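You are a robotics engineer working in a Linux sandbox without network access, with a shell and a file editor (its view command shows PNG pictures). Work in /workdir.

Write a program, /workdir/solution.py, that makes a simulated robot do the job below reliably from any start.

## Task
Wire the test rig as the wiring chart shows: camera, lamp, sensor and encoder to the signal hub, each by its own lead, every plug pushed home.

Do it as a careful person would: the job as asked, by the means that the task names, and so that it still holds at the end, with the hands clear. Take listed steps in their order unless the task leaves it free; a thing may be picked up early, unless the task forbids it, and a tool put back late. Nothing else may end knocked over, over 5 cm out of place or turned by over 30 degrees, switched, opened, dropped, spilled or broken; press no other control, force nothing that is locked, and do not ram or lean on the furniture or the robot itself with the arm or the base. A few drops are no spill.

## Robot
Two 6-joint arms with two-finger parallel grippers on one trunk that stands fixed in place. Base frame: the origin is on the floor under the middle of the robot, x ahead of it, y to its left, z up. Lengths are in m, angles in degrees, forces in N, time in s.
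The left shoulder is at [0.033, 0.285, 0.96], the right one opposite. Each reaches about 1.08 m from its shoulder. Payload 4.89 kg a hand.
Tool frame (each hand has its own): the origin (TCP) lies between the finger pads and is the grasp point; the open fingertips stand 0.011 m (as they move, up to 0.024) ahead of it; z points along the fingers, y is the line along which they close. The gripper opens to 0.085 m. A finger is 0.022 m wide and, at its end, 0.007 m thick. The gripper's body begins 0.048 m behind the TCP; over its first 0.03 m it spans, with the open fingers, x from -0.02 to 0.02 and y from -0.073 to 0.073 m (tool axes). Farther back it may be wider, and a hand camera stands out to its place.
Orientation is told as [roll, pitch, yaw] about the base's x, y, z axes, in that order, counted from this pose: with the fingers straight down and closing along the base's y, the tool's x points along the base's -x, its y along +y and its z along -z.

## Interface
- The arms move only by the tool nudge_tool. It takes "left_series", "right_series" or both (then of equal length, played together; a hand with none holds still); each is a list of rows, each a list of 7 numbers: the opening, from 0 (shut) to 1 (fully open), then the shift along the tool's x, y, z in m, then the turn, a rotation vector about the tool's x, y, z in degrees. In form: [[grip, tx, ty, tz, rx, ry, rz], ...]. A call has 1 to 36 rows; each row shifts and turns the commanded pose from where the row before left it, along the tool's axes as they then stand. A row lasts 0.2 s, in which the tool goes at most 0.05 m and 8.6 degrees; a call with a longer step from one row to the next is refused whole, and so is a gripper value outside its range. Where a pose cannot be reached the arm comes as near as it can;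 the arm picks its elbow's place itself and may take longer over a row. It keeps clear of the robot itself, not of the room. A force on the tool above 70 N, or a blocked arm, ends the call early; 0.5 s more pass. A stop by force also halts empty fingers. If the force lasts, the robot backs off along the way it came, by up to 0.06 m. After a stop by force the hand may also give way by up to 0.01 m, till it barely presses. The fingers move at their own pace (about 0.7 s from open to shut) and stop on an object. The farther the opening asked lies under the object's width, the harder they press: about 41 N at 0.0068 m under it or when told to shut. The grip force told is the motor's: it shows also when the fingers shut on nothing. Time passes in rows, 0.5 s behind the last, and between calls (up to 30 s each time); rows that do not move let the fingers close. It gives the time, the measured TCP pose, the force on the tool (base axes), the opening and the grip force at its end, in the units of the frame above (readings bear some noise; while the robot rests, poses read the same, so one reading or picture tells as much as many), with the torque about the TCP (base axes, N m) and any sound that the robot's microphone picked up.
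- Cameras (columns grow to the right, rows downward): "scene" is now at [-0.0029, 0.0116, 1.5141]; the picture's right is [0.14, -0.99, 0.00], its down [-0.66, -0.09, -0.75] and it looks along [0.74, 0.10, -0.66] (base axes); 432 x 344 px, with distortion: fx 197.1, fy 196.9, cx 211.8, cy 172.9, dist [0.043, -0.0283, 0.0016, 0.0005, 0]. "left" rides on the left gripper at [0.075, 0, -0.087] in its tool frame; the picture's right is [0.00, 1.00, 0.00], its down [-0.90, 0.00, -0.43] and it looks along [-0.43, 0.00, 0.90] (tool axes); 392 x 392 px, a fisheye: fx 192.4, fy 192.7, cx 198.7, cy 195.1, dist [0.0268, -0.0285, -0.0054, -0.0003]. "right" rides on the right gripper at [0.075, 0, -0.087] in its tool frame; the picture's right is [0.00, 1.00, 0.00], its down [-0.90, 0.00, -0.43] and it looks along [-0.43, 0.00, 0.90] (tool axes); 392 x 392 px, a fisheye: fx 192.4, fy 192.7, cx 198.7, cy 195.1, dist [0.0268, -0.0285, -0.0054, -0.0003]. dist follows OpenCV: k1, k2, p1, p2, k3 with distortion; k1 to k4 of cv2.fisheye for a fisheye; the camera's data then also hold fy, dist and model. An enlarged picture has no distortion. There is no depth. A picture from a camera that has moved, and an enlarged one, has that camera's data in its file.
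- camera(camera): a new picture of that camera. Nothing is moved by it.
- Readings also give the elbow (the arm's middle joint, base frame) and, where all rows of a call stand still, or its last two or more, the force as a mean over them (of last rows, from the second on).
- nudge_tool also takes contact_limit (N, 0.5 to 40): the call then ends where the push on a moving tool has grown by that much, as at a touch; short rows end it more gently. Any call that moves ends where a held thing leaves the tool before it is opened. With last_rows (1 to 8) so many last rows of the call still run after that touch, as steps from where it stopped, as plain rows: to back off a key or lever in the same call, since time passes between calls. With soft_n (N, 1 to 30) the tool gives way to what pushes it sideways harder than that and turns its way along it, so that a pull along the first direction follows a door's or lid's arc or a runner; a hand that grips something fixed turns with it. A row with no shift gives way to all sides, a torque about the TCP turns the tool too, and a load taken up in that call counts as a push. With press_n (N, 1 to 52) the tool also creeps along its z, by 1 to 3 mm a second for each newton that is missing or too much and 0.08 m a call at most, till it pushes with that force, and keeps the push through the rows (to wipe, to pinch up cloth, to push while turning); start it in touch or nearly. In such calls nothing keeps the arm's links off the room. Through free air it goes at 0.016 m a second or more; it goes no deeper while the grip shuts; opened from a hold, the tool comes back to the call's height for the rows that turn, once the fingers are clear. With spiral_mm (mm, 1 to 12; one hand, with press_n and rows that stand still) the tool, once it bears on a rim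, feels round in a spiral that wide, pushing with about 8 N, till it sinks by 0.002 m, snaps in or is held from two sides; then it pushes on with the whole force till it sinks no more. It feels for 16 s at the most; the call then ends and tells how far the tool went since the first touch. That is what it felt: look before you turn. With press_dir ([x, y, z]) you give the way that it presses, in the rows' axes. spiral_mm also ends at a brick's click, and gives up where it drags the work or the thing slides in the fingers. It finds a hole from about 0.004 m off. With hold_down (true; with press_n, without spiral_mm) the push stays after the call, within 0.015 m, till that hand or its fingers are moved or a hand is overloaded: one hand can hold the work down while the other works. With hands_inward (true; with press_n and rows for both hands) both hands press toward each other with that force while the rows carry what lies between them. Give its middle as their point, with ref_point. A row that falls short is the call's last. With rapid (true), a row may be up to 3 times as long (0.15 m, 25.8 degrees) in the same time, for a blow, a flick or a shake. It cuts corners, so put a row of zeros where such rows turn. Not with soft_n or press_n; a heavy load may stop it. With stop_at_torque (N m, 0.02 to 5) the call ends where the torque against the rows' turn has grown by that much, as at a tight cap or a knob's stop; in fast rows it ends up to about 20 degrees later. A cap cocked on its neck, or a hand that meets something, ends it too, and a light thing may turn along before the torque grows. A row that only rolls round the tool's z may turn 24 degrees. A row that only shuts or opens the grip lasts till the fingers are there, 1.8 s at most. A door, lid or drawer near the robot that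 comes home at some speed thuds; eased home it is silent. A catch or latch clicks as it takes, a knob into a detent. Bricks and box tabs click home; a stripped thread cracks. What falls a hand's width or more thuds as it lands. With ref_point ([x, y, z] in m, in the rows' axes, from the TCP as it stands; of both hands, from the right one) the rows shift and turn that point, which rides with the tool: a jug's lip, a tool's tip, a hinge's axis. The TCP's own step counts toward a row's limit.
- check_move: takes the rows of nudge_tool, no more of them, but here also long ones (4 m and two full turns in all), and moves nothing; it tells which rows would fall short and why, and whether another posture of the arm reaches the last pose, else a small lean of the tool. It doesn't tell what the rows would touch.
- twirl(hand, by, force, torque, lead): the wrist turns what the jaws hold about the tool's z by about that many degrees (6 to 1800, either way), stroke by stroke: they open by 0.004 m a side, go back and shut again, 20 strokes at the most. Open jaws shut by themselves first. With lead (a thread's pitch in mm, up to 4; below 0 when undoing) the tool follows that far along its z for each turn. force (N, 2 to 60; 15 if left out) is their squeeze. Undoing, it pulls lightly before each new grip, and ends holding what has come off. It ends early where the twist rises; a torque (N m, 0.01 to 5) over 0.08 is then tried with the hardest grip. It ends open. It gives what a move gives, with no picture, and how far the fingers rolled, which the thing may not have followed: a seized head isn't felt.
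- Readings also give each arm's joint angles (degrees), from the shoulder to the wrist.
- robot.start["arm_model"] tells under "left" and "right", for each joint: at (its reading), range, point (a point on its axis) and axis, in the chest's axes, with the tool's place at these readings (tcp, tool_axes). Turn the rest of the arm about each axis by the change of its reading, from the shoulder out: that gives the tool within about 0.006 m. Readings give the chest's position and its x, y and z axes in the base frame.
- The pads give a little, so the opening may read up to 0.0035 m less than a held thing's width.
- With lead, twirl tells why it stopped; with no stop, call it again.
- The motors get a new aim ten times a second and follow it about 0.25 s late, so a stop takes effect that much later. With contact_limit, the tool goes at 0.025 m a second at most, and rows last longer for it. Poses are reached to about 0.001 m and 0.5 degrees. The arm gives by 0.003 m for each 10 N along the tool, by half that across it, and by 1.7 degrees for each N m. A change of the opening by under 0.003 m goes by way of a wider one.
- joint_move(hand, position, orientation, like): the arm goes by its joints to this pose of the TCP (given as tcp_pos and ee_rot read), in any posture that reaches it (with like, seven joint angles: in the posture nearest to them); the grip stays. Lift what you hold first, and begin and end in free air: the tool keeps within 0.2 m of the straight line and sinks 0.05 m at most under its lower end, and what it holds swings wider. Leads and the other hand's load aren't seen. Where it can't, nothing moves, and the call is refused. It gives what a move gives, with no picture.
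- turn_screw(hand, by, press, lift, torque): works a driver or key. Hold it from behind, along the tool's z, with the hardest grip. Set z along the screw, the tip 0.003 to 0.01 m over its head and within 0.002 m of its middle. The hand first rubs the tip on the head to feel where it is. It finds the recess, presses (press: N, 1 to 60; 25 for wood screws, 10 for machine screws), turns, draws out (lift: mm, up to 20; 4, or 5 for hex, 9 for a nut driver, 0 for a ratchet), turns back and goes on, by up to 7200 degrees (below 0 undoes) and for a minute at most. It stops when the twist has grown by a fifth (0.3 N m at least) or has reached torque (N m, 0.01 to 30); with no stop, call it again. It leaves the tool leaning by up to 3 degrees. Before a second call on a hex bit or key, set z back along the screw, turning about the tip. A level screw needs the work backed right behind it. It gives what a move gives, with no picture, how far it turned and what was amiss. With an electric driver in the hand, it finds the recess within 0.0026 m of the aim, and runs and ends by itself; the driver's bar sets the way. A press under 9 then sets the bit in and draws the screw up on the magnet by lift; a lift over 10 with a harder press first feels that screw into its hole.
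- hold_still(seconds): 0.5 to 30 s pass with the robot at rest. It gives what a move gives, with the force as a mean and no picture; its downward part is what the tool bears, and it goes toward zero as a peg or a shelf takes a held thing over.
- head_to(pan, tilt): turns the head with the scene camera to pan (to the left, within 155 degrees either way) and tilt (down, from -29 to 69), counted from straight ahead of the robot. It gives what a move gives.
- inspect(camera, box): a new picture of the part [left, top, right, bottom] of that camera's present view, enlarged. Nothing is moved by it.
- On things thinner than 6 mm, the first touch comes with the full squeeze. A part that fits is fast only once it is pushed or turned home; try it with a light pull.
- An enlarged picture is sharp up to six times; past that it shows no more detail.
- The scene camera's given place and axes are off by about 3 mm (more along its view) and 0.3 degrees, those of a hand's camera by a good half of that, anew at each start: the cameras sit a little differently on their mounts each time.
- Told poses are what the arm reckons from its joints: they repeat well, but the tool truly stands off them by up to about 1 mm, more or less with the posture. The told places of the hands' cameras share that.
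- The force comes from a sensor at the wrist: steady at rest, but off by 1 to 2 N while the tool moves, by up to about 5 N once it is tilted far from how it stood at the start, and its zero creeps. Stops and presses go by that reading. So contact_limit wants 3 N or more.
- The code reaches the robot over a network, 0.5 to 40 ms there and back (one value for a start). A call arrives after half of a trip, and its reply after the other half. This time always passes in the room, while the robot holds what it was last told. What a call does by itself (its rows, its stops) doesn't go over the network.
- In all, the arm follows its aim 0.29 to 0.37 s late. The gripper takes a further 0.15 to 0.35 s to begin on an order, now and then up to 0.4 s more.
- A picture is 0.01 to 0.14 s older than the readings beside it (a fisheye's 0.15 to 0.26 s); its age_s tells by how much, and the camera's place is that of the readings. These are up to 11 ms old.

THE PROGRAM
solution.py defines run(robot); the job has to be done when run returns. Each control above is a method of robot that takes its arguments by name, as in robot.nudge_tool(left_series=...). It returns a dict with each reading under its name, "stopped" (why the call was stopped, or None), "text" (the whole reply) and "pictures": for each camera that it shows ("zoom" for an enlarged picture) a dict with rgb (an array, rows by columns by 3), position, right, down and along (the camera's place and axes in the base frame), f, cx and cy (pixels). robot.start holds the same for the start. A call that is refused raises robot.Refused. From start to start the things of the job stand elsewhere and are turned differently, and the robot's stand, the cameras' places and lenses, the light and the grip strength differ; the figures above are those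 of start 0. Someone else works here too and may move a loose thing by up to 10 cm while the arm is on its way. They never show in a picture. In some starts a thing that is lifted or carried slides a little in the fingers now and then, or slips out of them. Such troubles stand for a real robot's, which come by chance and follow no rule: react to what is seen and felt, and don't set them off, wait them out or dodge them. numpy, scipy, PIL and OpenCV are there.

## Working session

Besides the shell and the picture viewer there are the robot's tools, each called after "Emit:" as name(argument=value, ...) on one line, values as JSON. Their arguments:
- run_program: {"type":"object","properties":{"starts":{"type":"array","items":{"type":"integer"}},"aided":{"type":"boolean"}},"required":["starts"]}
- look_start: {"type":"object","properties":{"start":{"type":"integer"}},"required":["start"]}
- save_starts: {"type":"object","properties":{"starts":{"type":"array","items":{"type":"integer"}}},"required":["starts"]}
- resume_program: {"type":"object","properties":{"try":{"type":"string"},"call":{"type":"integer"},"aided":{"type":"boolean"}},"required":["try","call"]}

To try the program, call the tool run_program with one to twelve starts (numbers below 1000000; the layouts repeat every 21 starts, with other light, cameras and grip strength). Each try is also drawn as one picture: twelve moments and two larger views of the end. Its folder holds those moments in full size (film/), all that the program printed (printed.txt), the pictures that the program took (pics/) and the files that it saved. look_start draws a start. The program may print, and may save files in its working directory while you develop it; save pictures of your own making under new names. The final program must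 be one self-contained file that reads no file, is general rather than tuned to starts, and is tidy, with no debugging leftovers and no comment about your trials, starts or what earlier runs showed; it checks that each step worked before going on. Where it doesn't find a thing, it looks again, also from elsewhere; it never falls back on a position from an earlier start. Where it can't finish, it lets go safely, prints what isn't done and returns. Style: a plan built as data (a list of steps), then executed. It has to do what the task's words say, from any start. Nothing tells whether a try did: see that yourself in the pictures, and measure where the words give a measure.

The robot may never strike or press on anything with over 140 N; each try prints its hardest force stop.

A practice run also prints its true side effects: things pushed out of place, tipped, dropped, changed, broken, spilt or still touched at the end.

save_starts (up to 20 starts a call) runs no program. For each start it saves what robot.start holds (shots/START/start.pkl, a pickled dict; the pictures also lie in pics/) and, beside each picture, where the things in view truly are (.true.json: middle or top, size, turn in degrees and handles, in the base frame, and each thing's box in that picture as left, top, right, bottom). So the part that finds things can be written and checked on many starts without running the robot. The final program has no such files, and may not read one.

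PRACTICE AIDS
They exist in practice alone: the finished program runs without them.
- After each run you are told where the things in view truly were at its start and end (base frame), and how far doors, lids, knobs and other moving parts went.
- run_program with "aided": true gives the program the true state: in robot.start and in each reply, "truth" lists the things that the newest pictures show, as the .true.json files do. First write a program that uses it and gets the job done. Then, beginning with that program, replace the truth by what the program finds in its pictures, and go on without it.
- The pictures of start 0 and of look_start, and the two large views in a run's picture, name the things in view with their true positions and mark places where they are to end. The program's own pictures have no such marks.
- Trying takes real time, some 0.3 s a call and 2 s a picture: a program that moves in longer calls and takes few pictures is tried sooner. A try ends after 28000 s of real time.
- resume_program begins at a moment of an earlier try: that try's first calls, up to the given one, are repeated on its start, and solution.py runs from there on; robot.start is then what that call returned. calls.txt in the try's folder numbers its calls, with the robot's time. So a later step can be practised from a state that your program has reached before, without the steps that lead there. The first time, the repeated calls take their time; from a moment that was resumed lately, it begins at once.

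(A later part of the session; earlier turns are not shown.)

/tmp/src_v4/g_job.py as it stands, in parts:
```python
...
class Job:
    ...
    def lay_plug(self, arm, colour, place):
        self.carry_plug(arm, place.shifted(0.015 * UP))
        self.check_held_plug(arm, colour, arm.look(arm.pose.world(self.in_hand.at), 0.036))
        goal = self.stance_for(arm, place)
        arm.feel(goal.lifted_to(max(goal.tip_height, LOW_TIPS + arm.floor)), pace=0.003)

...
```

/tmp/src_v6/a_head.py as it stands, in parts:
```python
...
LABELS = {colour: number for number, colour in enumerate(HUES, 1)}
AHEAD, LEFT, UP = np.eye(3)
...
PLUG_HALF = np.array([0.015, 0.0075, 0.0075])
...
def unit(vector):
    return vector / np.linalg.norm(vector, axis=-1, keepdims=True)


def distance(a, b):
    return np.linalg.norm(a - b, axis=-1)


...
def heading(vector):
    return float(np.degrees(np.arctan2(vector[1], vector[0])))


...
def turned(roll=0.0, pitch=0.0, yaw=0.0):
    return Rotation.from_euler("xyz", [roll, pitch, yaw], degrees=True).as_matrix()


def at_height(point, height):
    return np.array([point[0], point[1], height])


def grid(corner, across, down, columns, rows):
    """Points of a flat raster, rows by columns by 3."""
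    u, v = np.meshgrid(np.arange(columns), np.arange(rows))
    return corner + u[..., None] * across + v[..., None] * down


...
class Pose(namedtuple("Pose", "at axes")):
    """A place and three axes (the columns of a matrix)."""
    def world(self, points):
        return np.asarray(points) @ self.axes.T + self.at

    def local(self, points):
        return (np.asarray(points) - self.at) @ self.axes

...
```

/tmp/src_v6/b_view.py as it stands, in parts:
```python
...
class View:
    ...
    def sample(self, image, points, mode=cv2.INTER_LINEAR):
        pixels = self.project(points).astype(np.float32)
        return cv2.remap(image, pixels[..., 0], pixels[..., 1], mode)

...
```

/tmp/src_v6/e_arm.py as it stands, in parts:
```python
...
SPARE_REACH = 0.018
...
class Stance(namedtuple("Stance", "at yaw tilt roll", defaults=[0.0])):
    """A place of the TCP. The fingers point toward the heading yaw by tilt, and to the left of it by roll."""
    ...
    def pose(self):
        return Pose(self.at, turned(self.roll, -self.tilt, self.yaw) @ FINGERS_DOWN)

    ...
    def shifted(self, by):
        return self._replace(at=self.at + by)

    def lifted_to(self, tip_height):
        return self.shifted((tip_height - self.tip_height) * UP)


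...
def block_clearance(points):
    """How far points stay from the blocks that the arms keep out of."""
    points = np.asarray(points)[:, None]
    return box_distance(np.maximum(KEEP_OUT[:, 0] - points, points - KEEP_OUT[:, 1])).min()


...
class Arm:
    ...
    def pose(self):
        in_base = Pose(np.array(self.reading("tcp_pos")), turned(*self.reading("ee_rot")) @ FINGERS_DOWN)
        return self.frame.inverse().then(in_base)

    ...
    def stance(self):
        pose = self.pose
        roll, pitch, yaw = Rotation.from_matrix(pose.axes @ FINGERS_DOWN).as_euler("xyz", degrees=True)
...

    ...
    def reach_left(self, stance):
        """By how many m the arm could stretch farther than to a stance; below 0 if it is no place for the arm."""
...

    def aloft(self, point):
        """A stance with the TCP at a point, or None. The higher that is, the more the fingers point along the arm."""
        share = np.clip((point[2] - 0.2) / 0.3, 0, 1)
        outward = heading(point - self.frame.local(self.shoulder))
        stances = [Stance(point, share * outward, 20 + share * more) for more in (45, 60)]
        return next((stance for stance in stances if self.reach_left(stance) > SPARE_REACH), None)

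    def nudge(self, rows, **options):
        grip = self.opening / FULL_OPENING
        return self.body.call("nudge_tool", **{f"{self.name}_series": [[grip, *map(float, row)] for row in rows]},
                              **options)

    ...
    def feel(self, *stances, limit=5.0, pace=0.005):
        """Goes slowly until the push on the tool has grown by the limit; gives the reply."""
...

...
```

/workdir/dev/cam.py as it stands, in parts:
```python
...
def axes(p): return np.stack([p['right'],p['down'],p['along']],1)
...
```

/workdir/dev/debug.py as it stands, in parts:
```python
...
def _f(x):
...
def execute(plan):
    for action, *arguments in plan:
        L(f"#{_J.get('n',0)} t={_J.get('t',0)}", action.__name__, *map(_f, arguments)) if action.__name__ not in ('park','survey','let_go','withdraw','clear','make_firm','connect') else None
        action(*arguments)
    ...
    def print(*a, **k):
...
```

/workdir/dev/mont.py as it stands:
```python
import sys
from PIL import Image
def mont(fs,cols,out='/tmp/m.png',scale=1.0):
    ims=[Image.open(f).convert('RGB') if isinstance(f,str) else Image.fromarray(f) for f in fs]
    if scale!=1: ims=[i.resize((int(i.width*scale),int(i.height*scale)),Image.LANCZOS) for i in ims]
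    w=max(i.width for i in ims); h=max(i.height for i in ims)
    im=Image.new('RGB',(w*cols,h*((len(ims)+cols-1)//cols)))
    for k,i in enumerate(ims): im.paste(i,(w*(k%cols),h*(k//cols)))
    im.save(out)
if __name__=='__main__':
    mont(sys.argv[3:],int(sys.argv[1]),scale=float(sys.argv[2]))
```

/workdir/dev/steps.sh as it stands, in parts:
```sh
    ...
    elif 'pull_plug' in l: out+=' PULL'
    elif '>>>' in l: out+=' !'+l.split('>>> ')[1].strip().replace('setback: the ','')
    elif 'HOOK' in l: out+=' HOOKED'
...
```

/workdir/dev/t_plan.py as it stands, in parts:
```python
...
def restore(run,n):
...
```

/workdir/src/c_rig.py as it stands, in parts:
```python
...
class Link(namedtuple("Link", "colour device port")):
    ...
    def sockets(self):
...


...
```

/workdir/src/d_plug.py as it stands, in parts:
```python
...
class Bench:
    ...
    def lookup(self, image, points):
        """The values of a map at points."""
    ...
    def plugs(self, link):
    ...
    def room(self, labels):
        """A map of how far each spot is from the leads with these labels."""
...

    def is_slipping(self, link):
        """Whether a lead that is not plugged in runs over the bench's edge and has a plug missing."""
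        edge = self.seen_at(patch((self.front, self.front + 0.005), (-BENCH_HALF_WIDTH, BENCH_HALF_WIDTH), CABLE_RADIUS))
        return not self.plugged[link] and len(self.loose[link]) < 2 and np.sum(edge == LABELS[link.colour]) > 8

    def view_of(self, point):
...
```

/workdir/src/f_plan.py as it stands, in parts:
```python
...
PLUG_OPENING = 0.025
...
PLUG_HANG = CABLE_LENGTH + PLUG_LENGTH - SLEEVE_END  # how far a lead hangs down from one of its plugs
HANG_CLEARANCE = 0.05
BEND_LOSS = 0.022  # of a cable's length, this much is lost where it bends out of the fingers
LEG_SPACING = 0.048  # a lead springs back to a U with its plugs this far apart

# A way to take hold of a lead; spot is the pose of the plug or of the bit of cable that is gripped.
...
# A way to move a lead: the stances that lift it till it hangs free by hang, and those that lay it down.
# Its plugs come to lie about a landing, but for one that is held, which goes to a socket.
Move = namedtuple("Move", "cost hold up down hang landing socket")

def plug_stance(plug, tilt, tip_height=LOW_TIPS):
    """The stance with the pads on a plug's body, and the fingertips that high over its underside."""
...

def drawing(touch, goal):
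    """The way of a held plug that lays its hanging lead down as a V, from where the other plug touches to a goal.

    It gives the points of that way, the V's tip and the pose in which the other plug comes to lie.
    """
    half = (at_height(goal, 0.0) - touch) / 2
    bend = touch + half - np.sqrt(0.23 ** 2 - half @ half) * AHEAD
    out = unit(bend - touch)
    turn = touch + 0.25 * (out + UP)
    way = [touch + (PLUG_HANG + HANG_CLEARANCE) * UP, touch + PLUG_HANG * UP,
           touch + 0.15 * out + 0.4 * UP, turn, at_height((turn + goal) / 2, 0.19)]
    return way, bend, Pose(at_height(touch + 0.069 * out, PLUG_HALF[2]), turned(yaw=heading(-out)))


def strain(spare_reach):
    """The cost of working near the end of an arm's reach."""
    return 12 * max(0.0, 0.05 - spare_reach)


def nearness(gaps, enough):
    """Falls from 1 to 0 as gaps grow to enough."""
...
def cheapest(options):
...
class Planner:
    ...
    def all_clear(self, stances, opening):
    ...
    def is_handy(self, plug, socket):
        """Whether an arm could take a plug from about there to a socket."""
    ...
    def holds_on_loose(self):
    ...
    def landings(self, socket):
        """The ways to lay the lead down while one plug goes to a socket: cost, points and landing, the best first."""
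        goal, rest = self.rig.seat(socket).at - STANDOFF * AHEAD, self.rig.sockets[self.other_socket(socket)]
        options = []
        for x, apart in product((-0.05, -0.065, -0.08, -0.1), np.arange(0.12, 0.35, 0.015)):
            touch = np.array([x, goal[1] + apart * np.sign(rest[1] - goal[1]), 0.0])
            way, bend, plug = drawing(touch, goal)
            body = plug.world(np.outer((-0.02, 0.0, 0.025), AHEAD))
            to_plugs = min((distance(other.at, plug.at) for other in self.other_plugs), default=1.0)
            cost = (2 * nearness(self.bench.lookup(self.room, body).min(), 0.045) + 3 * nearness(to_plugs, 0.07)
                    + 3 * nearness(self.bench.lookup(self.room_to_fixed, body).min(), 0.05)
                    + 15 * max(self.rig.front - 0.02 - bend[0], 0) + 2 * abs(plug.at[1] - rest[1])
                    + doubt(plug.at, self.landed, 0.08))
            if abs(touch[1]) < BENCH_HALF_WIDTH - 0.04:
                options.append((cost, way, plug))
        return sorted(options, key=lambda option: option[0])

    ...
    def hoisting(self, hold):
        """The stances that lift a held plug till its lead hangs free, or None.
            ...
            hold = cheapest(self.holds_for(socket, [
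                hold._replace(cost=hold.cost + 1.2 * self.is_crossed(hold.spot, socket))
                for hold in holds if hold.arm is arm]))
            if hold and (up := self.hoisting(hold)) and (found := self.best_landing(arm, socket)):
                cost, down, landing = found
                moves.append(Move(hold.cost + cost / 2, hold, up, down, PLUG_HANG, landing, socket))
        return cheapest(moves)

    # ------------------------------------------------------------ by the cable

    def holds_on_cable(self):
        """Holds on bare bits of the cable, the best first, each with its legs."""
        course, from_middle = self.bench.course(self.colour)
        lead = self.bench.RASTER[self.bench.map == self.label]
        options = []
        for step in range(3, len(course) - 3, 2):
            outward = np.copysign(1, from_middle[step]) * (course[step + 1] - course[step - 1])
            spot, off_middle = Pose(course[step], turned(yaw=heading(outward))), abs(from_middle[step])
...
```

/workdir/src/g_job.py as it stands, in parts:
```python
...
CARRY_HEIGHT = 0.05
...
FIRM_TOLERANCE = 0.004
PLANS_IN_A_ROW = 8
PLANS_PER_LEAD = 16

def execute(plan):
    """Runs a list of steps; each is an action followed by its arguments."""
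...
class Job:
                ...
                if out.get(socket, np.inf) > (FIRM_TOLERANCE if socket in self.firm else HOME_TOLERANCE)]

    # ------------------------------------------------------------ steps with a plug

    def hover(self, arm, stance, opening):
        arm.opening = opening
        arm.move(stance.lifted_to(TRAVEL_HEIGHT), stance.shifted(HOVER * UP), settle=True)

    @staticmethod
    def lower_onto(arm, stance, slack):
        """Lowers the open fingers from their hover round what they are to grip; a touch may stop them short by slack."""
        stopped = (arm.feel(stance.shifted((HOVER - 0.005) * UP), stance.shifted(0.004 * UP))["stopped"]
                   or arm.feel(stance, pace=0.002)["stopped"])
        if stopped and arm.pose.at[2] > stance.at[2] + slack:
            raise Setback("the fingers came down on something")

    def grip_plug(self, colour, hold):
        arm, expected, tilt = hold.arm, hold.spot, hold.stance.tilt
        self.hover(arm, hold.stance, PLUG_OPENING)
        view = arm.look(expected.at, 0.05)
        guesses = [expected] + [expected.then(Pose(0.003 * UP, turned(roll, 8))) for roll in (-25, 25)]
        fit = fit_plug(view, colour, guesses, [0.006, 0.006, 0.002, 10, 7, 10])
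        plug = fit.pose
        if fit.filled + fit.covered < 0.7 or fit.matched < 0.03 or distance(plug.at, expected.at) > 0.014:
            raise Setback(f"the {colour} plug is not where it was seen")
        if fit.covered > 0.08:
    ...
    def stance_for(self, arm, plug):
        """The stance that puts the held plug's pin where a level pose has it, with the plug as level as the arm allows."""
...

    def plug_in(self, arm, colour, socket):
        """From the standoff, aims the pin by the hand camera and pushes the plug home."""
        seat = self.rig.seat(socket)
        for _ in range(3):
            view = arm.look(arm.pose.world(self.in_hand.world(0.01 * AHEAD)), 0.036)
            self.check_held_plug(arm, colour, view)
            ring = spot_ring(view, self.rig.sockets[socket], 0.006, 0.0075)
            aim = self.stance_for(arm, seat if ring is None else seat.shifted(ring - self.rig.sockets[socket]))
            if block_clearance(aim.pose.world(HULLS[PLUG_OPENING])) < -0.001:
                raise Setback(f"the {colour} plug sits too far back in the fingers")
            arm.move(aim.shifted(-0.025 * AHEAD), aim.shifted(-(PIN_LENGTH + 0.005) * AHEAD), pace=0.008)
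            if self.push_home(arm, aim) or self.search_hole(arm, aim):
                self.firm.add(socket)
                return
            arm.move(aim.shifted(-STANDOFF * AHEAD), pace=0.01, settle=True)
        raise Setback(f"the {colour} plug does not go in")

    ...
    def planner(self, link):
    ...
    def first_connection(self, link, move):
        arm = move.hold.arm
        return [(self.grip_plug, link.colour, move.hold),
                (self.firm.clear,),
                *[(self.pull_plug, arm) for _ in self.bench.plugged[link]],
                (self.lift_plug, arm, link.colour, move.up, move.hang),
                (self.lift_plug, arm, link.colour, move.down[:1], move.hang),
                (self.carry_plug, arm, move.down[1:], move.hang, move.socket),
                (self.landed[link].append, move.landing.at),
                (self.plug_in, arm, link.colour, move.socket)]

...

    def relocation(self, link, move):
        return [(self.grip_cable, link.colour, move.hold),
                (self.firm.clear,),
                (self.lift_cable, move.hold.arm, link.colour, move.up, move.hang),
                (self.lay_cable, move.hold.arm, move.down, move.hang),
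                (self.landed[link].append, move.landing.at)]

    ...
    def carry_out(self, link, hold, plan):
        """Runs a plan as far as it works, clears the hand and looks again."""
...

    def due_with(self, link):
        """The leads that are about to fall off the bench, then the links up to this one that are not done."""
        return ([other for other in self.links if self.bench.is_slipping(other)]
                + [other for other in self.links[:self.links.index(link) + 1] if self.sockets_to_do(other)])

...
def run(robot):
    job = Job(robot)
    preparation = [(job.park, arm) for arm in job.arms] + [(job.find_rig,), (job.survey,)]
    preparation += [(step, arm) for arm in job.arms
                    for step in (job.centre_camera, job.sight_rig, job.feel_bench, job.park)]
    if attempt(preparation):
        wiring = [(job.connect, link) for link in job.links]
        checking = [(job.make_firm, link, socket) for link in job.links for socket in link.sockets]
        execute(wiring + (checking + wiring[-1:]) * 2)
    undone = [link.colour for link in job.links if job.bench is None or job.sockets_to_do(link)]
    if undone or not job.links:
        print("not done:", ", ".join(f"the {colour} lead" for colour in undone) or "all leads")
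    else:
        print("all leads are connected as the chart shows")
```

```bash
cd /workdir && for s in 418 485 517 327; do dev/steps.sh 027_start$s | sed 's/ plug / /; s/setback: //'; done; grep -B4 "does not go home" runs/027_start485/log.txt | grep -v "option\|>>>\|^--\|seat_plug left\|seat_plug right\|gap 0.01[0-9]* *$" | cut -c1-190 | head -12;  grep -B4 "does not go home" runs/027_start345/log.txt | grep -v "option\|>>>\|^--\|seat_plug left\|seat_plug right\|gap 0.01[0-9]* *$" | cut -c1-190 | head -6
```

```text
027_start418
#28 blue r (-121,-191|108) c0.00 land(-166,174) plug>2
#49 blue l (-153,174|36) c0.70 plug>0
#67 yellow l (-113,-100|52) c0.29 land(-111,-109) plug>1
#87 yellow l (-166,-81|-52) c0.00 plug>4
#105 green l (-45,106|-76) c1.50 t30 land(-110,-166) plug>3
#126 green r (-18,25|0) c0.00 PULL land(-146,-238) plug>3
#148 green r (-118,-247|-44) c0.00 plug>6
#166 red r (-132,-55|-108) c0.00 [pop] land(-110,-266) plug>5
#187 blue l (-17,258|0) c0.00 seat>0
#201 blue l (-15,258|0) c0.00 PULL [pop] land(-111,253) plug>2
#222 blue l (-15,75|0) c0.00 PULL [pop] land(-148,325) plug>2
#243 blue l (-15,75|0) c0.00 PULL [pop] land(-105,30) plug>0
#264 blue l (-15,259|0) c0.00 PULL [pop] land(-111,253) plug>2
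#285 blue l (-15,75|0) c0.00 PULL [pop] land(-148,325) plug>2
#306 blue l (-14,75|0) c0.00 PULL [pop] land(-146,175) plug>2
#327 blue l (-15,75|0) c0.00 PULL [pop] land(-111,253) plug>2
#348 green r (-18,-168|0) c0.00 seat>6
#362 green r (-15,-168|0) c0.00 PULL [pop] land(-131,-68) plug>6
#383 yellow l (-15,-25|0) c0.00 seat>4
#397 green r (-15,-169|0) c0.00 PULL [pop] land(-146,-238) plug>3
#418 green r (-208,-179|-116) c0.00 plug>6
#436 red r (-15,-75|0) c0.00 PULL [pop] land(-146,-338) plug>5
#457 red r (-193,-317|-100) c0.00 plug>7
#475 blue l (-15,75|0) c0.00 seat>2
#489 yellow l (-15,-25|0) c0.00 seat>4
#503 yellow l (-15,169|0) c0.00 seat>1
#517 green l (-15,25|0) c0.00 seat>3
#531 green r (-15,-169|0) c0.00 seat>6
#545 blue l (-78,-47|12) c5.70 plug>0 !all leads are connected as the chart shows
027_start485
#28 blue l (-151,-10|76) c0.00 land(-135,45) plug>0
#49 blue l (-152,61|-52) c0.00 plug>2
#67 yellow l (-93,-129|100) c0.40 t0 land(-110,-21) plug>1
#88 yellow l (-114,-4|-36) c0.00 plug>4
#106 green cable l (-139,318|-2) c0.38 land(-133,-120)
#124 blue l (-16,258|0) c0.00 seat>0 !plug does not go home
#138 yellow l (-16,169|0) c0.00 seat>1 !plug does not go home
#152 yellow l (-15,169|0) c2.00 seat>1 !plug does not go home
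#166 green r (-189,-209|140) c0.11 land(-134,-202) plug>3
#187 green r (-147,-187|-52) c0.00 plug>6
#205 red cable l (-118,-104|18) c0.18 !left arm fell short
#226 red r (-143,-102|-116) c0.00 land(-111,-81) plug>7
#247 red l (-136,-65|60) c0.00 plug>5
#265 blue l (-15,75|0) c0.00 seat>2
#279 blue l (-15,258|0) c2.00 seat>0 !plug does not go home
#293 yellow l (-15,-24|0) c0.00 seat>4 !plug does not go home
#307 yellow l (-15,169|0) c4.00 seat>1 !plug does not go home
#321 green l (-15,25|0) c0.00 seat>3
#335 green r (-14,-170|0) c0.00 seat>6
#349 blue l (-15,258|0) c4.00 seat>0 !plug does not go home
#363 yellow l (-15,-24|0) c2.00 seat>4 !plug does not go home
#377 yellow l (-15,169|0) c6.00 seat>1 !plug does not go home !all leads are connected as the chart shows
027_start517
#28 blue l (-82,31|68) c0.00 land(-100,-7) plug>0
#49 blue l (-90,9|-44) c0.00 plug>2
#67 yellow l (-124,-82|84) c0.20 t10 land(-108,-34) plug>1
#88 yellow l (-149,-26|-20) c0.00 plug>4
#106 green cable l (-6,331|-88) c1.29 land(-157,-300)
#124 green l (-108,-211|-76) c0.00 land(-110,-166) plug>3
#145 green r (-107,-146|-44) c0.00 plug>6
#163 red cable l (-225,222|24) c0.15 land(-133,-300)
#181 blue l (-15,259|0) c0.00 seat>0
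#195 red cable r (-128,-75|0) c0.06 land(-121,-360)
#213 red r (-124,-355|-92) c0.70 !fingers came down on something
#224 red cable l (-190,-150|30) c0.10 land(-157,-195)
#244 red r (-129,-205|92) c0.00 land(-123,-56) plug>7
#265 red l (-151,-51|44) c0.00 plug>5 HOOKED
#288 blue l (-14,75|0) c0.00 seat>2
#302 blue l (-14,259|0) c0.00 seat>0
#316 yellow l (-14,-25|0) c0.00 seat>4
#330 yellow l (-14,169|0) c0.00 seat>1
#344 green l (-14,24|0) c0.00 seat>3
#358 green r (-15,-169|0) c0.00 seat>6 !all leads are connected as the chart shows
027_start327
#28 blue l (-125,-76|100) c0.04 land(-123,277) plug>2
#49 blue l (-156,288|60) c0.00 plug>0
#67 yellow l (-105,-155|108) c0.40 t0 land(-150,-67) plug>1
#88 yellow l (-155,-59|-60) c0.00 plug>4
#106 green l (-72,-35|-124) c0.20 t10 !a lead lies over the green plug
#116 green l (-112,-9|-124) c0.20 !a lead lies over the green plug
#126 green l (-72,-35|-124) c5.20 t10 !a lead lies over the green plug
#136 green l (-112,-9|-124) c5.20 !a lead lies over the green plug
#146 green cable l (-66,121|-96) c2.22 land(-157,-75)
#165 yellow l (-16,170|0) c0.00 seat>1
#179 green l (-150,-105|76) c0.00 land(-110,-166) plug>3
#200 green r (-137,-140|-28) c0.00 plug>6
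#218 red l (-130,84|-124) c0.00 land(-111,-253) plug>5
#239 red r (-109,-251|-36) c0.00 plug>7
#257 blue l (-14,75|0) c0.00 seat>2
#271 blue l (-15,259|0) c0.00 seat>0
#285 yellow l (-15,-24|0) c0.00 seat>4
#299 yellow l (-15,169|0) c0.00 seat>1
#313 green l (-15,24|0) c0.00 seat>3
#327 green r (-14,-170|0) c0.00 seat>6 !all leads are connected as the chart shows
      #126 fit P([-18.3, 258.3, 30.5],[-0.8, 1.9, 3.7]) d=P([-2.3, 0.0, 0.6],[-0.8, 1.9, 3.7]) fill 1.00 cov 0.00 m 0.085
      #130 left S([-26.8, 257.9, 52.0],3.6,19.7) F[-0.4, 0.9, 0.0] gap 0.0148 stopped in row 8 (left hand): LIMIT; the commanded pose now lies on th
      #140 fit P([-17.7, 169.4, 29.9],[0.4, -0.2, 1.8]) d=P([-1.0, 0.3, -0.1],[0.4, -0.2, 1.8]) fill 1.00 cov 0.00 m 0.086
      #144 left S([-27.1, 168.9, 51.9],1.4,19.2) F[-0.6, 0.9, 0.1] gap 0.0148 stopped in row 7 (left hand): LIMIT; the commanded pose now lies on th
      #154 fit P([-17.3, 169.4, 30.1],[1.1, 0.9, 1.6]) d=P([-1.5, -0.1, 0.1],[1.1, 0.9, 1.6]) fill 1.00 cov 0.00 m 0.085
      #158 left S([-26.6, 169.2, 51.7],1.3,19.6) F[-0.1, 0.9, 1.2] gap 0.0152 stopped in row 7 (left hand): LIMIT; the commanded pose now lies on th
      #281 fit P([-17.5, 258.9, 30.4],[-0.2, 1.8, 2.6]) d=P([-2.1, 0.1, 0.5],[-0.2, 1.8, 2.6]) fill 1.00 cov 0.00 m 0.085
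      #285 left S([-26.4, 258.6, 51.9],2.7,19.3) F[-3.2, 0.1, 0.5] gap 0.0148 stopped in row 7 (left hand): LIMIT; the commanded pose now lies on th
      #295 fit P([-16.9, -25.6, 31.0],[-0.5, 2.0, 0.0]) d=P([-1.8, -0.9, 1.1],[-0.5, 2.0, 0.0]) fill 1.00 cov 0.00 m 0.085
      #299 left S([-26.9, -25.3, 51.8],0.1,19.7) F[-0.6, 0.7, 0.8] gap 0.0152 stopped in row 6 (left hand): LIMIT; the commanded pose now lies on th
      #309 fit P([-17.5, 169.4, 30.9],[0.6, 2.7, 1.9]) d=P([-2.3, -0.1, 0.9],[0.6, 2.7, 1.9]) fill 1.00 cov 0.00 m 0.086
      #313 left S([-27.3, 169.2, 51.8],1.6,19.6) F[-1.0, -0.6, 0.4] gap 0.0148 stopped in row 7 (left hand): LIMIT; the commanded pose now lies on th
      #229 fit P([-18.3, 259.5, 31.3],[1.7, 3.1, 0.6]) d=P([-2.7, -0.8, 1.3],[1.7, 3.1, 0.6]) fill 1.00 cov 0.00 m 0.084
      #233 left S([-25.6, 259.2, 51.3],0.7,19.5) F[-2.7, 0.4, 0.4] gap 0.0151 stopped in row 8 (left hand): LIMIT; the commanded pose now lies on th
      #299 fit P([-16.9, 259.5, 31.3],[0.9, 2.9, 0.8]) d=P([-2.5, -0.6, 1.3],[0.9, 2.9, 0.8]) fill 1.00 cov 0.00 m 0.085
      #303 left S([-26.3, 259.2, 51.6],0.8,19.8) F[-2.3, 0.8, 0.0] gap 0.0151 stopped in row 6 (left hand): LIMIT; the commanded pose now lies on th
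```

```bash
cd /workdir && R=runs/027_start418; python3 dev/mont.py 4 0.42 $(for n in 105 126 148 166 187 201 222 243 264 285 306 327 348 383 397 418 436 457 545 563; do echo $R/map$n.png; done); grep -A1 "stock" $R/log.txt | grep "blue in" | cut -c7-70 | sed -n '8,19p;28,30p'
```

```text
 blue in {2: -0.4, 0: -0.1} loose []
 blue in {0: -2.4} loose [(-23, 9, -4)]
 blue in {0: -0.3} loose [(-23, 9, -4)]
 blue in {2: -0.0} loose []
 blue in {2: -0.2} loose []
 blue in {0: -0.1} loose []
 blue in {2: 0.0} loose []
 blue in {2: 0.2} loose []
 blue in {2: -0.1} loose []
 blue in {2: -0.1} loose []
 blue in {2: 0.0} loose []
 blue in {2: -0.1} loose [(-112, -70, -20)]
 blue in {2: 0.1} loose [(-79, -47, 12)]
 blue in {2: 0.1} loose [(-79, -47, 12)]
 blue in {2: 0.2, 0: -0.2} loose []
```

View /tmp/m.png

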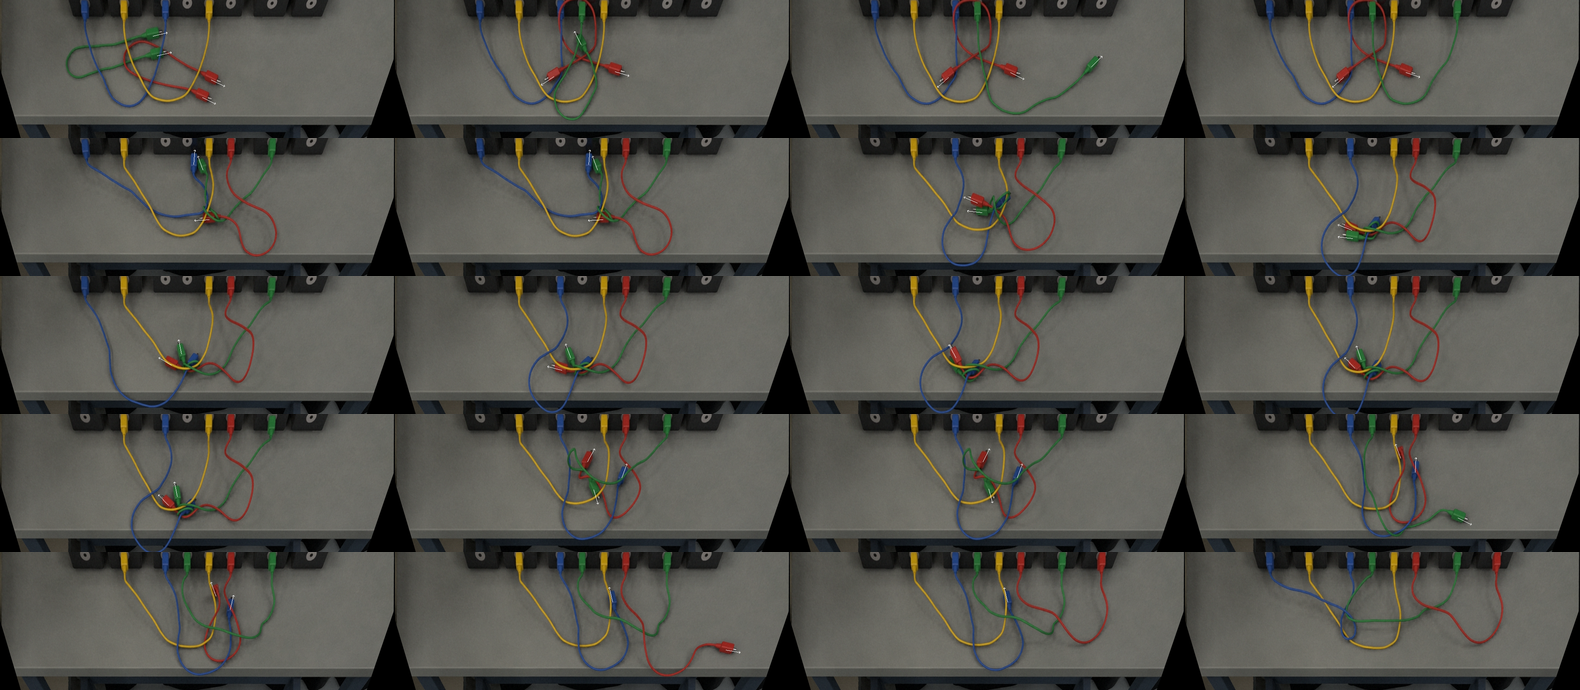

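```bash
cd /workdir && python3 - <<'E'
import glob,re,subprocess
m={}
for f in sorted(glob.glob('runs/02[3-7]_start*/map01*.png')):
    s=int(re.search(r'start(\d+)',f)[1]); m[s%21]=f
print(sorted(m))
subprocess.run(['python3','dev/mont.py','4','0.42']+[m[k] for k in sorted(m)])
E
```

```text
[0, 1, 2, 3, 4, 5, 6, 7, 8, 9, 10, 11, 12, 13, 14, 15, 16, 17, 18, 19]
```

View /tmp/m.png

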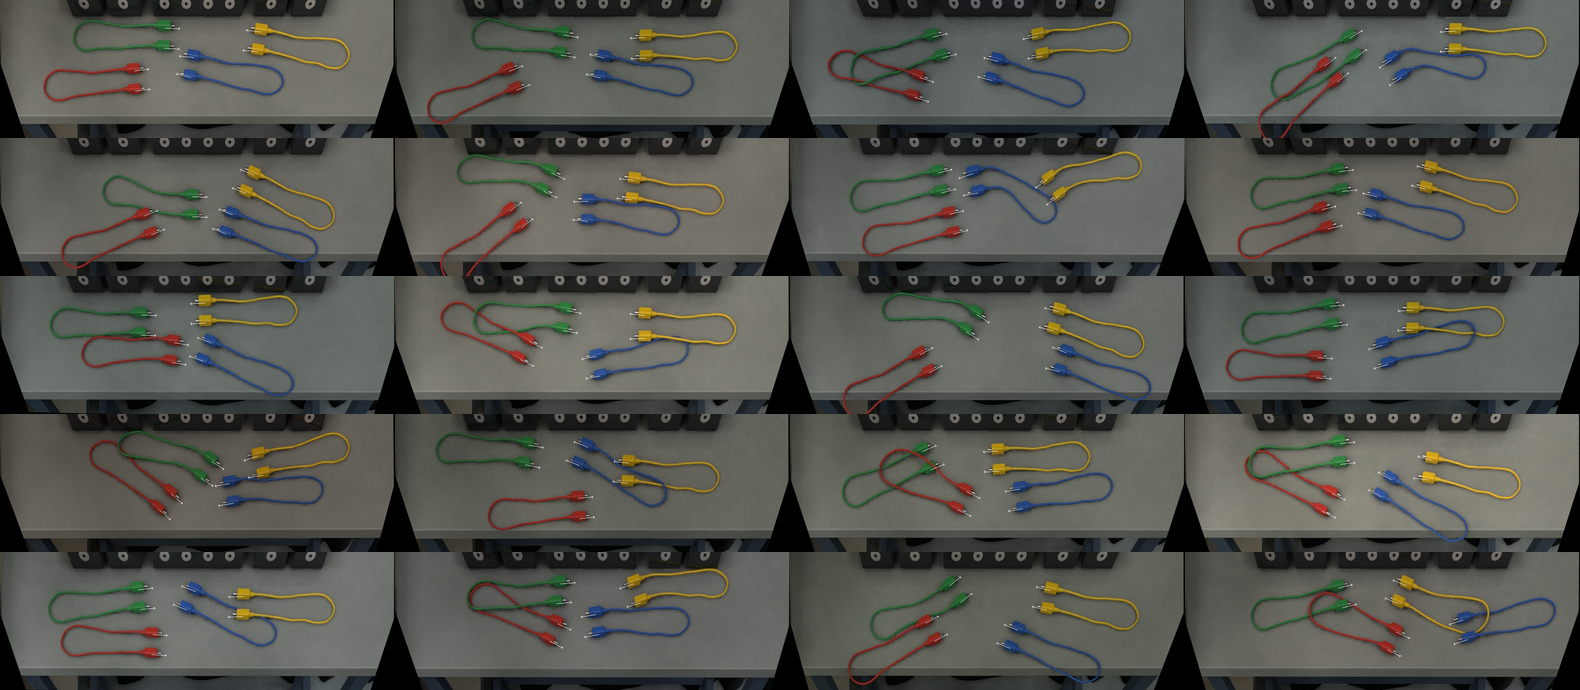

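View /workdir/start0/pics/000_scene.png

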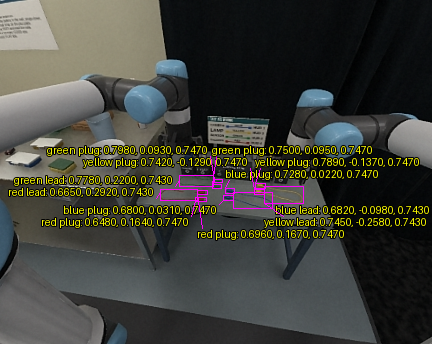

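```bash
cd /workdir && cat > dev/first.py <<'E'
import sys; A=sys.argv[1:]; sys.argv=['x']
exec(open('/workdir/dev/t_plan.py').read().split("if __name__")[0])
import re
def firsts(pat='02[3-7]'):
    m={}
    for f in sorted(glob.glob(f'/workdir/runs/{pat}_start*/stock01*.pkl')):
        m[int(re.search(r'start(\d+)',f)[1])%21]=(f.split('/')[3],int(f[-7:-4]))
    return sorted(m.items())
E
cat > /tmp/t.py <<'E'
exec(open('/workdir/dev/first.py').read())
tiles=[]
def over(b,A,B):
    k=cv2.getStructuringElement(cv2.MORPH_ELLIPSE,(5,5))
    lower=(b.map==LABELS[B]).astype(np.uint8); upper=(b.map==LABELS[A]).astype(np.uint8)
    n=lambda m: int((cv2.connectedComponentsWithStats(m)[2][1:,4]>25).sum())
    return n(lower), n(lower | (upper & cv2.dilate(lower,np.ones((15,15)))))
for k,(run,n) in firsts():
    job=restore(run,n); b=job.bench; o=[]
    for A_,B_ in (('red','green'),('yellow','blue'),('blue','green'),('red','yellow')):
        touch=(b.room([LABELS[A_]])<0.003)&(b.map==LABELS[B_])
        if touch.sum()>0:
            o.append(f"{A_[0]}/{B_[0]} {over(b,A_,B_)} {B_[0]}/{A_[0]} {over(b,B_,A_)}")
            if A_=='red' and B_=='green':
                c=b.RASTER[touch].mean(0); v=b.view_of(c)
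                t=v.sample(v.rgb,grid(c+[0.06,0.06,0],-0.0007*LEFT,-0.0007*AHEAD,170,170),cv2.INTER_CUBIC).copy(); cv2.putText(t,str(k),(1,12),0,0.5,(255,255,255),1); tiles.append(t)
    if o: print(k,*o)
while len(tiles)%6: tiles.append(tiles[0]*0)
cv2.imwrite('/tmp/m.png',np.vstack([np.hstack(tiles[i:i+6]) for i in range(0,len(tiles),6)])[...,::-1])
E
python3 /tmp/t.py
```

```text
2 r/g (3, 8) g/r (3, 8) r/y (1, 6) y/r (3, 3)
3 r/g (2, 4) g/r (2, 5) y/b (2, 3) b/y (1, 2) r/y (1, 2) y/r (2, 2)
4 r/g (2, 3) g/r (1, 2) r/y (1, 2) y/r (1, 1)
5 y/b (2, 3) b/y (1, 2)
6 y/b (3, 4) b/y (1, 3)
8 r/g (1, 3) g/r (1, 3) r/y (2, 4) y/r (1, 1)
9 r/g (2, 6) g/r (2, 5) y/b (5, 7) b/y (1, 3) r/y (1, 4) y/r (2, 2)
11 y/b (3, 5) b/y (2, 4)
12 r/g (1, 3) g/r (3, 3) y/b (1, 2) b/y (1, 2) r/y (1, 4) y/r (3, 3)
13 y/b (1, 5) b/y (2, 5)
14 r/g (5, 6) g/r (1, 6) r/y (1, 5) y/r (1, 1)
15 r/g (1, 5) g/r (3, 5) r/y (1, 5) y/r (3, 3)
16 y/b (3, 5) b/y (1, 3)
17 r/g (1, 5) g/r (3, 5) r/y (1, 6) y/r (3, 3)
18 r/g (2, 4) g/r (1, 3)
19 r/g (2, 5) g/r (2, 6) y/b (2, 5) b/y (2, 6) r/y (2, 4) y/r (2, 2)
```

View /tmp/m.png

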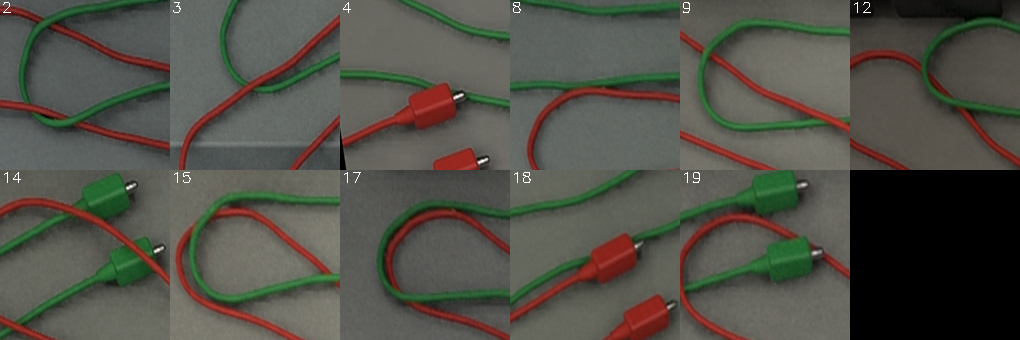

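```bash
cd /workdir && cp -r src /tmp/src_v7 && python3 - <<'E'
def sub(p, old, new, n=1):
    s=open(p).read(); assert s.count(old)==n, (p, old, s.count(old)); open(p,'w').write(s.replace(old,new))
def between(p,a,b):
    s=open(p).read(); return s[s.index(a):s.index(b)]
E_='src/e_arm.py'; F='src/f_plan.py'; G='src/g_job.py'; D='src/d_plug.py'
sub(E_,between(E_,'    def aloft','    def nudge'),'''    def aloft(self, point, yaw=0.0):
        """A stance with the TCP at a point, or None. The higher that is, the more the fingers point along the arm."""
        share = np.clip((point[2] - 0.2) / 0.3, 0, 1)
        outward = heading(point - self.frame.local(self.shoulder))
        stances = [Stance(point, yaw + share * (outward - yaw), 20 + share * more) for more in (45, 60)]
        return next((stance for stance in stances if self.reach_left(stance) > SPARE_REACH), None)

''')
sub(F,between(F,'def drawing','def strain'),'''def drawing(touch, out, goal):
    """The way of a held plug that lays its hanging lead down as a V: out from where the other plug touches, and back to a goal."""
    turn = touch + 0.25 * (out + UP)
    return [touch + (PLUG_HANG + HANG_CLEARANCE) * UP, touch + PLUG_HANG * UP,
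            touch + 0.15 * out + 0.4 * UP, turn, at_height((turn + goal) / 2, 0.19)]


''')
sub(F,'''            way, bend, plug = drawing(touch, goal)
''','''            half = (at_height(goal, 0.0) - touch) / 2
            bend = touch + half - np.sqrt(LEG_LENGTH ** 2 - half @ half) * AHEAD
            out = unit(bend - touch)
            plug = Pose(at_height(touch + PLUG_SKID * out, PLUG_HALF[2]), turned(yaw=heading(-out)))
''')
sub(F,'''                options.append((cost, way, plug))
''','''                options.append((cost, drawing(touch, out, goal), plug))
''')
sub(F,'''HANG_CLEARANCE = 0.05
''','''HANG_CLEARANCE = 0.05
LEG_LENGTH = 0.23  # of each leg of a lead that lies as a V
PLUG_SKID = 0.069  # a hanging plug comes to lie this far from where it touches the bench
''')
sub(F,'''# Its plugs come to lie about a landing, but for one that is held, which goes to a socket.
Move = namedtuple("Move", "cost hold up down hang landing socket")''','''# Its plugs come to lie about a landing, but for one that is held, which goes to a goal: a socket or a pose.
Move = namedtuple("Move", "cost hold up down hang landing goal")''')
sub(F,'''    # ------------------------------------------------------------ by the cable
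''','''    def sidings(self, hold):
        """Where the lead could be put by, its plugs beyond an end of the row: cost, goal and landing, the best first."""
        side = next((np.sign(hold.spot.local(plug.at)[1]) for plug in self.loose if plug is not hold.spot), 1.0)
        middle = (self.rig.front - 0.005) / 2
        others = np.array([plug.at for plug in self.other_plugs] + [UP])
        options = []
        for end, beyond, x, slant in product(self.rig.sockets[[0, -1], 1], (0.065, 0.08, 0.095),
                                             np.arange(self.rig.front + 0.065, -0.03, 0.01), (-15, 0, 15)):
            pair = Pose(np.array([x, end + np.sign(end) * beyond, PLUG_HALF[2]]), turned(yaw=np.sign(end) * 90 + slant))
            goal, landing = (pair.shifted(way * side * PAIR_SPACING / 2 * pair.axes[:, 1]) for way in (-1, 1))
            bodies = [plug.world(np.outer((-0.02, 0.0, 0.025), AHEAD)) for plug in (goal, landing)]
            legs = pair.world([(-along, aside, 0.0) for along in np.arange(0, LEG_LENGTH, 0.02) for aside in (-0.03, 0.03)])
            if self.rig.front + 0.005 < legs[:, 0].min() and block_clearance(legs) > 0.012:
                cost = (np.sum(nearness(self.bench.lookup(self.room, bodies).min(1), 0.04))
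                        + 4 * nearness(distance(legs[:, None], others).min(), 0.05)
                        + 2 * np.mean(self.bench.lookup(self.room, legs) < 0.015)
                        + nearness(abs(x - middle), 0.06) + abs(slant) / 100 + 3 * beyond)
                options.append((cost, goal, landing))
        return sorted(options, key=lambda option: option[0])

    def best_putting_by(self):
        """The cheapest move that lifts the whole lead by a plug and puts it by, or None."""
        moves = []
        holds = list(self.holds_on_loose())
        for arm, plug in product(self.arms, self.loose):
            hold = cheapest(hold for hold in holds if hold.arm is arm and hold.spot is plug)
            if hold and (up := self.hoisting(hold)):
                for cost, goal, landing in self.sidings(hold):
                    touch = at_height(landing.world(PLUG_SKID * AHEAD), 0.0)
                    down = [arm.aloft(point, goal.yaw) for point in drawing(touch, -goal.ahead, goal.at)]
                    last = plug_stance(goal, hold.stance.tilt)
                    if (self.all_clear(down + [last], PLUG_OPENING) and arm.reach_left(last) > SPARE_REACH
                            and any(self.is_handy(goal, socket) for socket in self.sockets)):
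                        moves.append(Move(hold.cost + cost, hold, up, down, PLUG_HANG, landing, goal))
                        break
        return cheapest(moves)

    # ------------------------------------------------------------ by the cable
''')
sub(F,'''LEG_SPACING = 0.048''','''PAIR_SPACING = 0.06  # the plugs of a lead that is put by are laid this far apart
LEG_SPACING = 0.048''')
sub(G,'move.socket','move.goal',2)
sub(D,'''    def is_slipping''','''    def pieces(self, link):
        """Into how many pieces a lead is cut up by what lies over it."""
        areas = cv2.connectedComponentsWithStats((self.map == LABELS[link.colour]).astype(np.uint8))[2][1:, cv2.CC_STAT_AREA]
        return np.sum(areas > 25)

    def is_slipping''')
sub(G,'''    def plug_in(self''','''    def lay_plug(self, arm, way, hang, plug):
        """Takes the plug through the stances and sets it down in a pose."""
        goal = self.stance_for(arm, plug).shifted(arm.floor * UP)
        arm.move(*way, goal.lifted_to(CARRY_HEIGHT), goal.shifted(0.018 * UP), pace=0.02, hang=hang)
        arm.feel(goal.shifted(0.001 * UP), pace=0.003)

    def plug_in(self''')
sub(G,'''    def relocation(self''','''    def putting_by(self, link, move):
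        arm = move.hold.arm
        return [(self.grip_plug, link.colour, move.hold),
                (self.lift_plug, arm, link.colour, move.up, move.hang),
                (self.lift_plug, arm, link.colour, move.down[:1], move.hang),
                (self.lay_plug, arm, move.down[1:], move.hang, move.goal)]

    def relocation(self''')
sub(G,'''    def due_with''','''    def is_in_the_way(self, link):
        """Whether the leads that are connected before this one would come to lie over or round its plugs."""
        ys = [self.rig.sockets[socket, 1] for other in self.links[:self.links.index(link)] for socket in other.sockets]
        return any(min(ys, default=1) - 0.03 < plug.at[1] < max(ys, default=-1) + 0.03 for plug in self.bench.loose[link])

    def make_room(self):
        """Puts by the uppermost of the leads that are in the way."""
        for link in sorted(filter(self.is_in_the_way, self.links), key=self.bench.pieces):
            move = self.planner(link).best_putting_by()
            if move and move.hold.cost < SURE_HOLD:
                self.carry_out(link, move.hold, self.putting_by(link, move))
                return

    def due_with''')
sub(G,'PLANS_IN_A_ROW = 8\n','SURE_HOLD = 4.0\nPLANS_IN_A_ROW = 8\n')
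sub(G,'''        wiring = [(job''','''        clearing = [(job.make_room,) for _ in job.links]
        wiring = [(job''')
sub(G,'execute(wiring + (','execute(clearing + wiring + (')
# re-seating: a push that ends at a touch near the seat
sub(G,'''    @staticmethod
    def is_home(arm, aim, reply):
        short = aim.at[0] - arm.pose.at[0]
        return short < (0.007 if "snap" in reply["text"] else 0.0015)

    def push_home(self, arm, aim):
        start = aim.shifted((arm.pose.at[0] - aim.at[0] + 0.001) * AHEAD)
        return self.is_home(arm, aim, arm.feel(start, aim.shifted(0.012 * AHEAD), limit=20.0, pace=0.0015))
''','''    @staticmethod
    def is_home(arm, aim, reply):
        """Whether a push has ended where the plug's body meets the face, and not where its pin does."""
        short = aim.at[0] - arm.pose.at[0]
        return short < (0.007 if "snap" in reply["text"] else 0.004)

    def push_home(self, arm, aim):
        start = aim.shifted((arm.pose.at[0] - aim.at[0] + 0.001) * AHEAD)
        return self.is_home(arm, aim, arm.feel(start, aim.shifted(0.012 * AHEAD), limit=20.0, pace=0.0015))
''')
E
sed -i "s/'make_firm','connect')/'make_firm','connect','make_room')/" dev/debug.py; ./build.sh; cat > /tmp/t.py <<'E'
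exec(open('/workdir/dev/first.py').read())
for k,(run,n) in firsts():
    job=restore(run,n); o=[]; t=time.time()
    for l in sorted(filter(job.is_in_the_way,job.links),key=job.bench.pieces):
        m=job.planner(l).best_putting_by()
        o.append(l.colour[0]+(f" {m.hold.arm.name[0]} h{m.hold.cost:.1f} c{m.cost:.1f} ({1000*m.goal.at[0]:.0f},{1000*m.goal.at[1]:.0f}|{m.goal.yaw:.0f}) {1000*m.landing.at[0]:.0f};" if m else ' None;'))
    print(k,*o,f"{time.time()-t:.1f}s")
print(_f(m.down))
E
python3 /tmp/t.py
```

```text
1730 solution.py
0 g l h0.0 c0.6 (-22,355|90) -82; r l h0.0 c0.3 (-142,325|90) -202; 0.2s
1 g l h0.0 c0.5 (-22,355|90) -82; r l h0.0 c0.3 (-142,325|90) -202; 0.2s
2 g l h0.0 c1.4 (-82,325|90) -22; r l h0.0 c1.5 (-142,-340|-90) -202; 0.2s
3 g l h0.0 c0.8 (-142,-325|-90) -202; r l h0.0 c0.5 (-82,355|90) -22; 0.3s
4 r l h0.0 c0.5 (-141,340|90) -201; g l h0.0 c0.2 (-81,325|90) -21; 0.4s
5 g l h0.0 c0.3 (-22,355|90) -82; r l h0.0 c0.3 (-202,325|90) -142; 0.2s
6 g l h0.0 c0.3 (-22,354|90) -82; r r h0.0 c1.0 (-142,-340|-90) -202; 0.2s
7 g l h0.0 c0.3 (-22,355|90) -82; r l h0.0 c0.7 (-202,355|90) -142; 0.2s
8 g l h0.0 c0.2 (-82,325|90) -22; r r h0.2 c0.7 (-102,-325|-90) -42; 0.2s
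9 g r h0.2 c2.4 (-201,-355|-90) -141; r l h0.0 c0.4 (-141,325|90) -201; 0.3s
10 g l h0.0 c0.3 (-22,355|90) -82; r l h0.0 c0.3 (-202,325|90) -142; 0.5s
11 g l h0.0 c0.3 (-22,355|90) -82; r l h0.0 c0.7 (-142,355|90) -202; 0.2s
12 g l h0.0 c0.9 (-90,363|75) -32; r l h0.0 c0.4 (-201,325|90) -141; 0.3s
13 g l h0.0 c0.3 (-22,355|90) -82; r l h0.0 c0.3 (-202,325|90) -142; 0.2s
14 r r h0.0 c0.8 (-202,-355|-90) -142; g l h0.7 c1.2 (-82,325|90) -22; 0.2s
15 g l h0.0 c1.6 (-22,355|90) -82; r l h0.0 c0.4 (-202,355|90) -142; 0.2s
16 g l h0.0 c0.2 (-82,325|90) -22; r l h0.0 c1.4 (-142,325|90) -202; 0.3s
17 g l h0.0 c0.9 (-203,-325|-90) -143; r l h0.0 c0.3 (-143,325|90) -203; 0.2s
18 r l h0.0 c0.8 (-142,355|90) -202; g l h0.0 c0.3 (-82,340|90) -22; 0.2s
19 g l h0.7 c1.2 (-22,355|90) -82; r l h0.0 c1.1 (-201,347|105) -143; 0.4s
[S([-160.9, 429.1, 544.0],-2.9,65.0), S([-160.9, 429.1, 494.0],-0.7,64.1), S([-122.1, 284.2, 400.0],25.4,50.0), S([-96.2, 187.6, 250.0],84.0,27.5), S([-148.6, 267.3, 190.0],105.0,20.0)]
```

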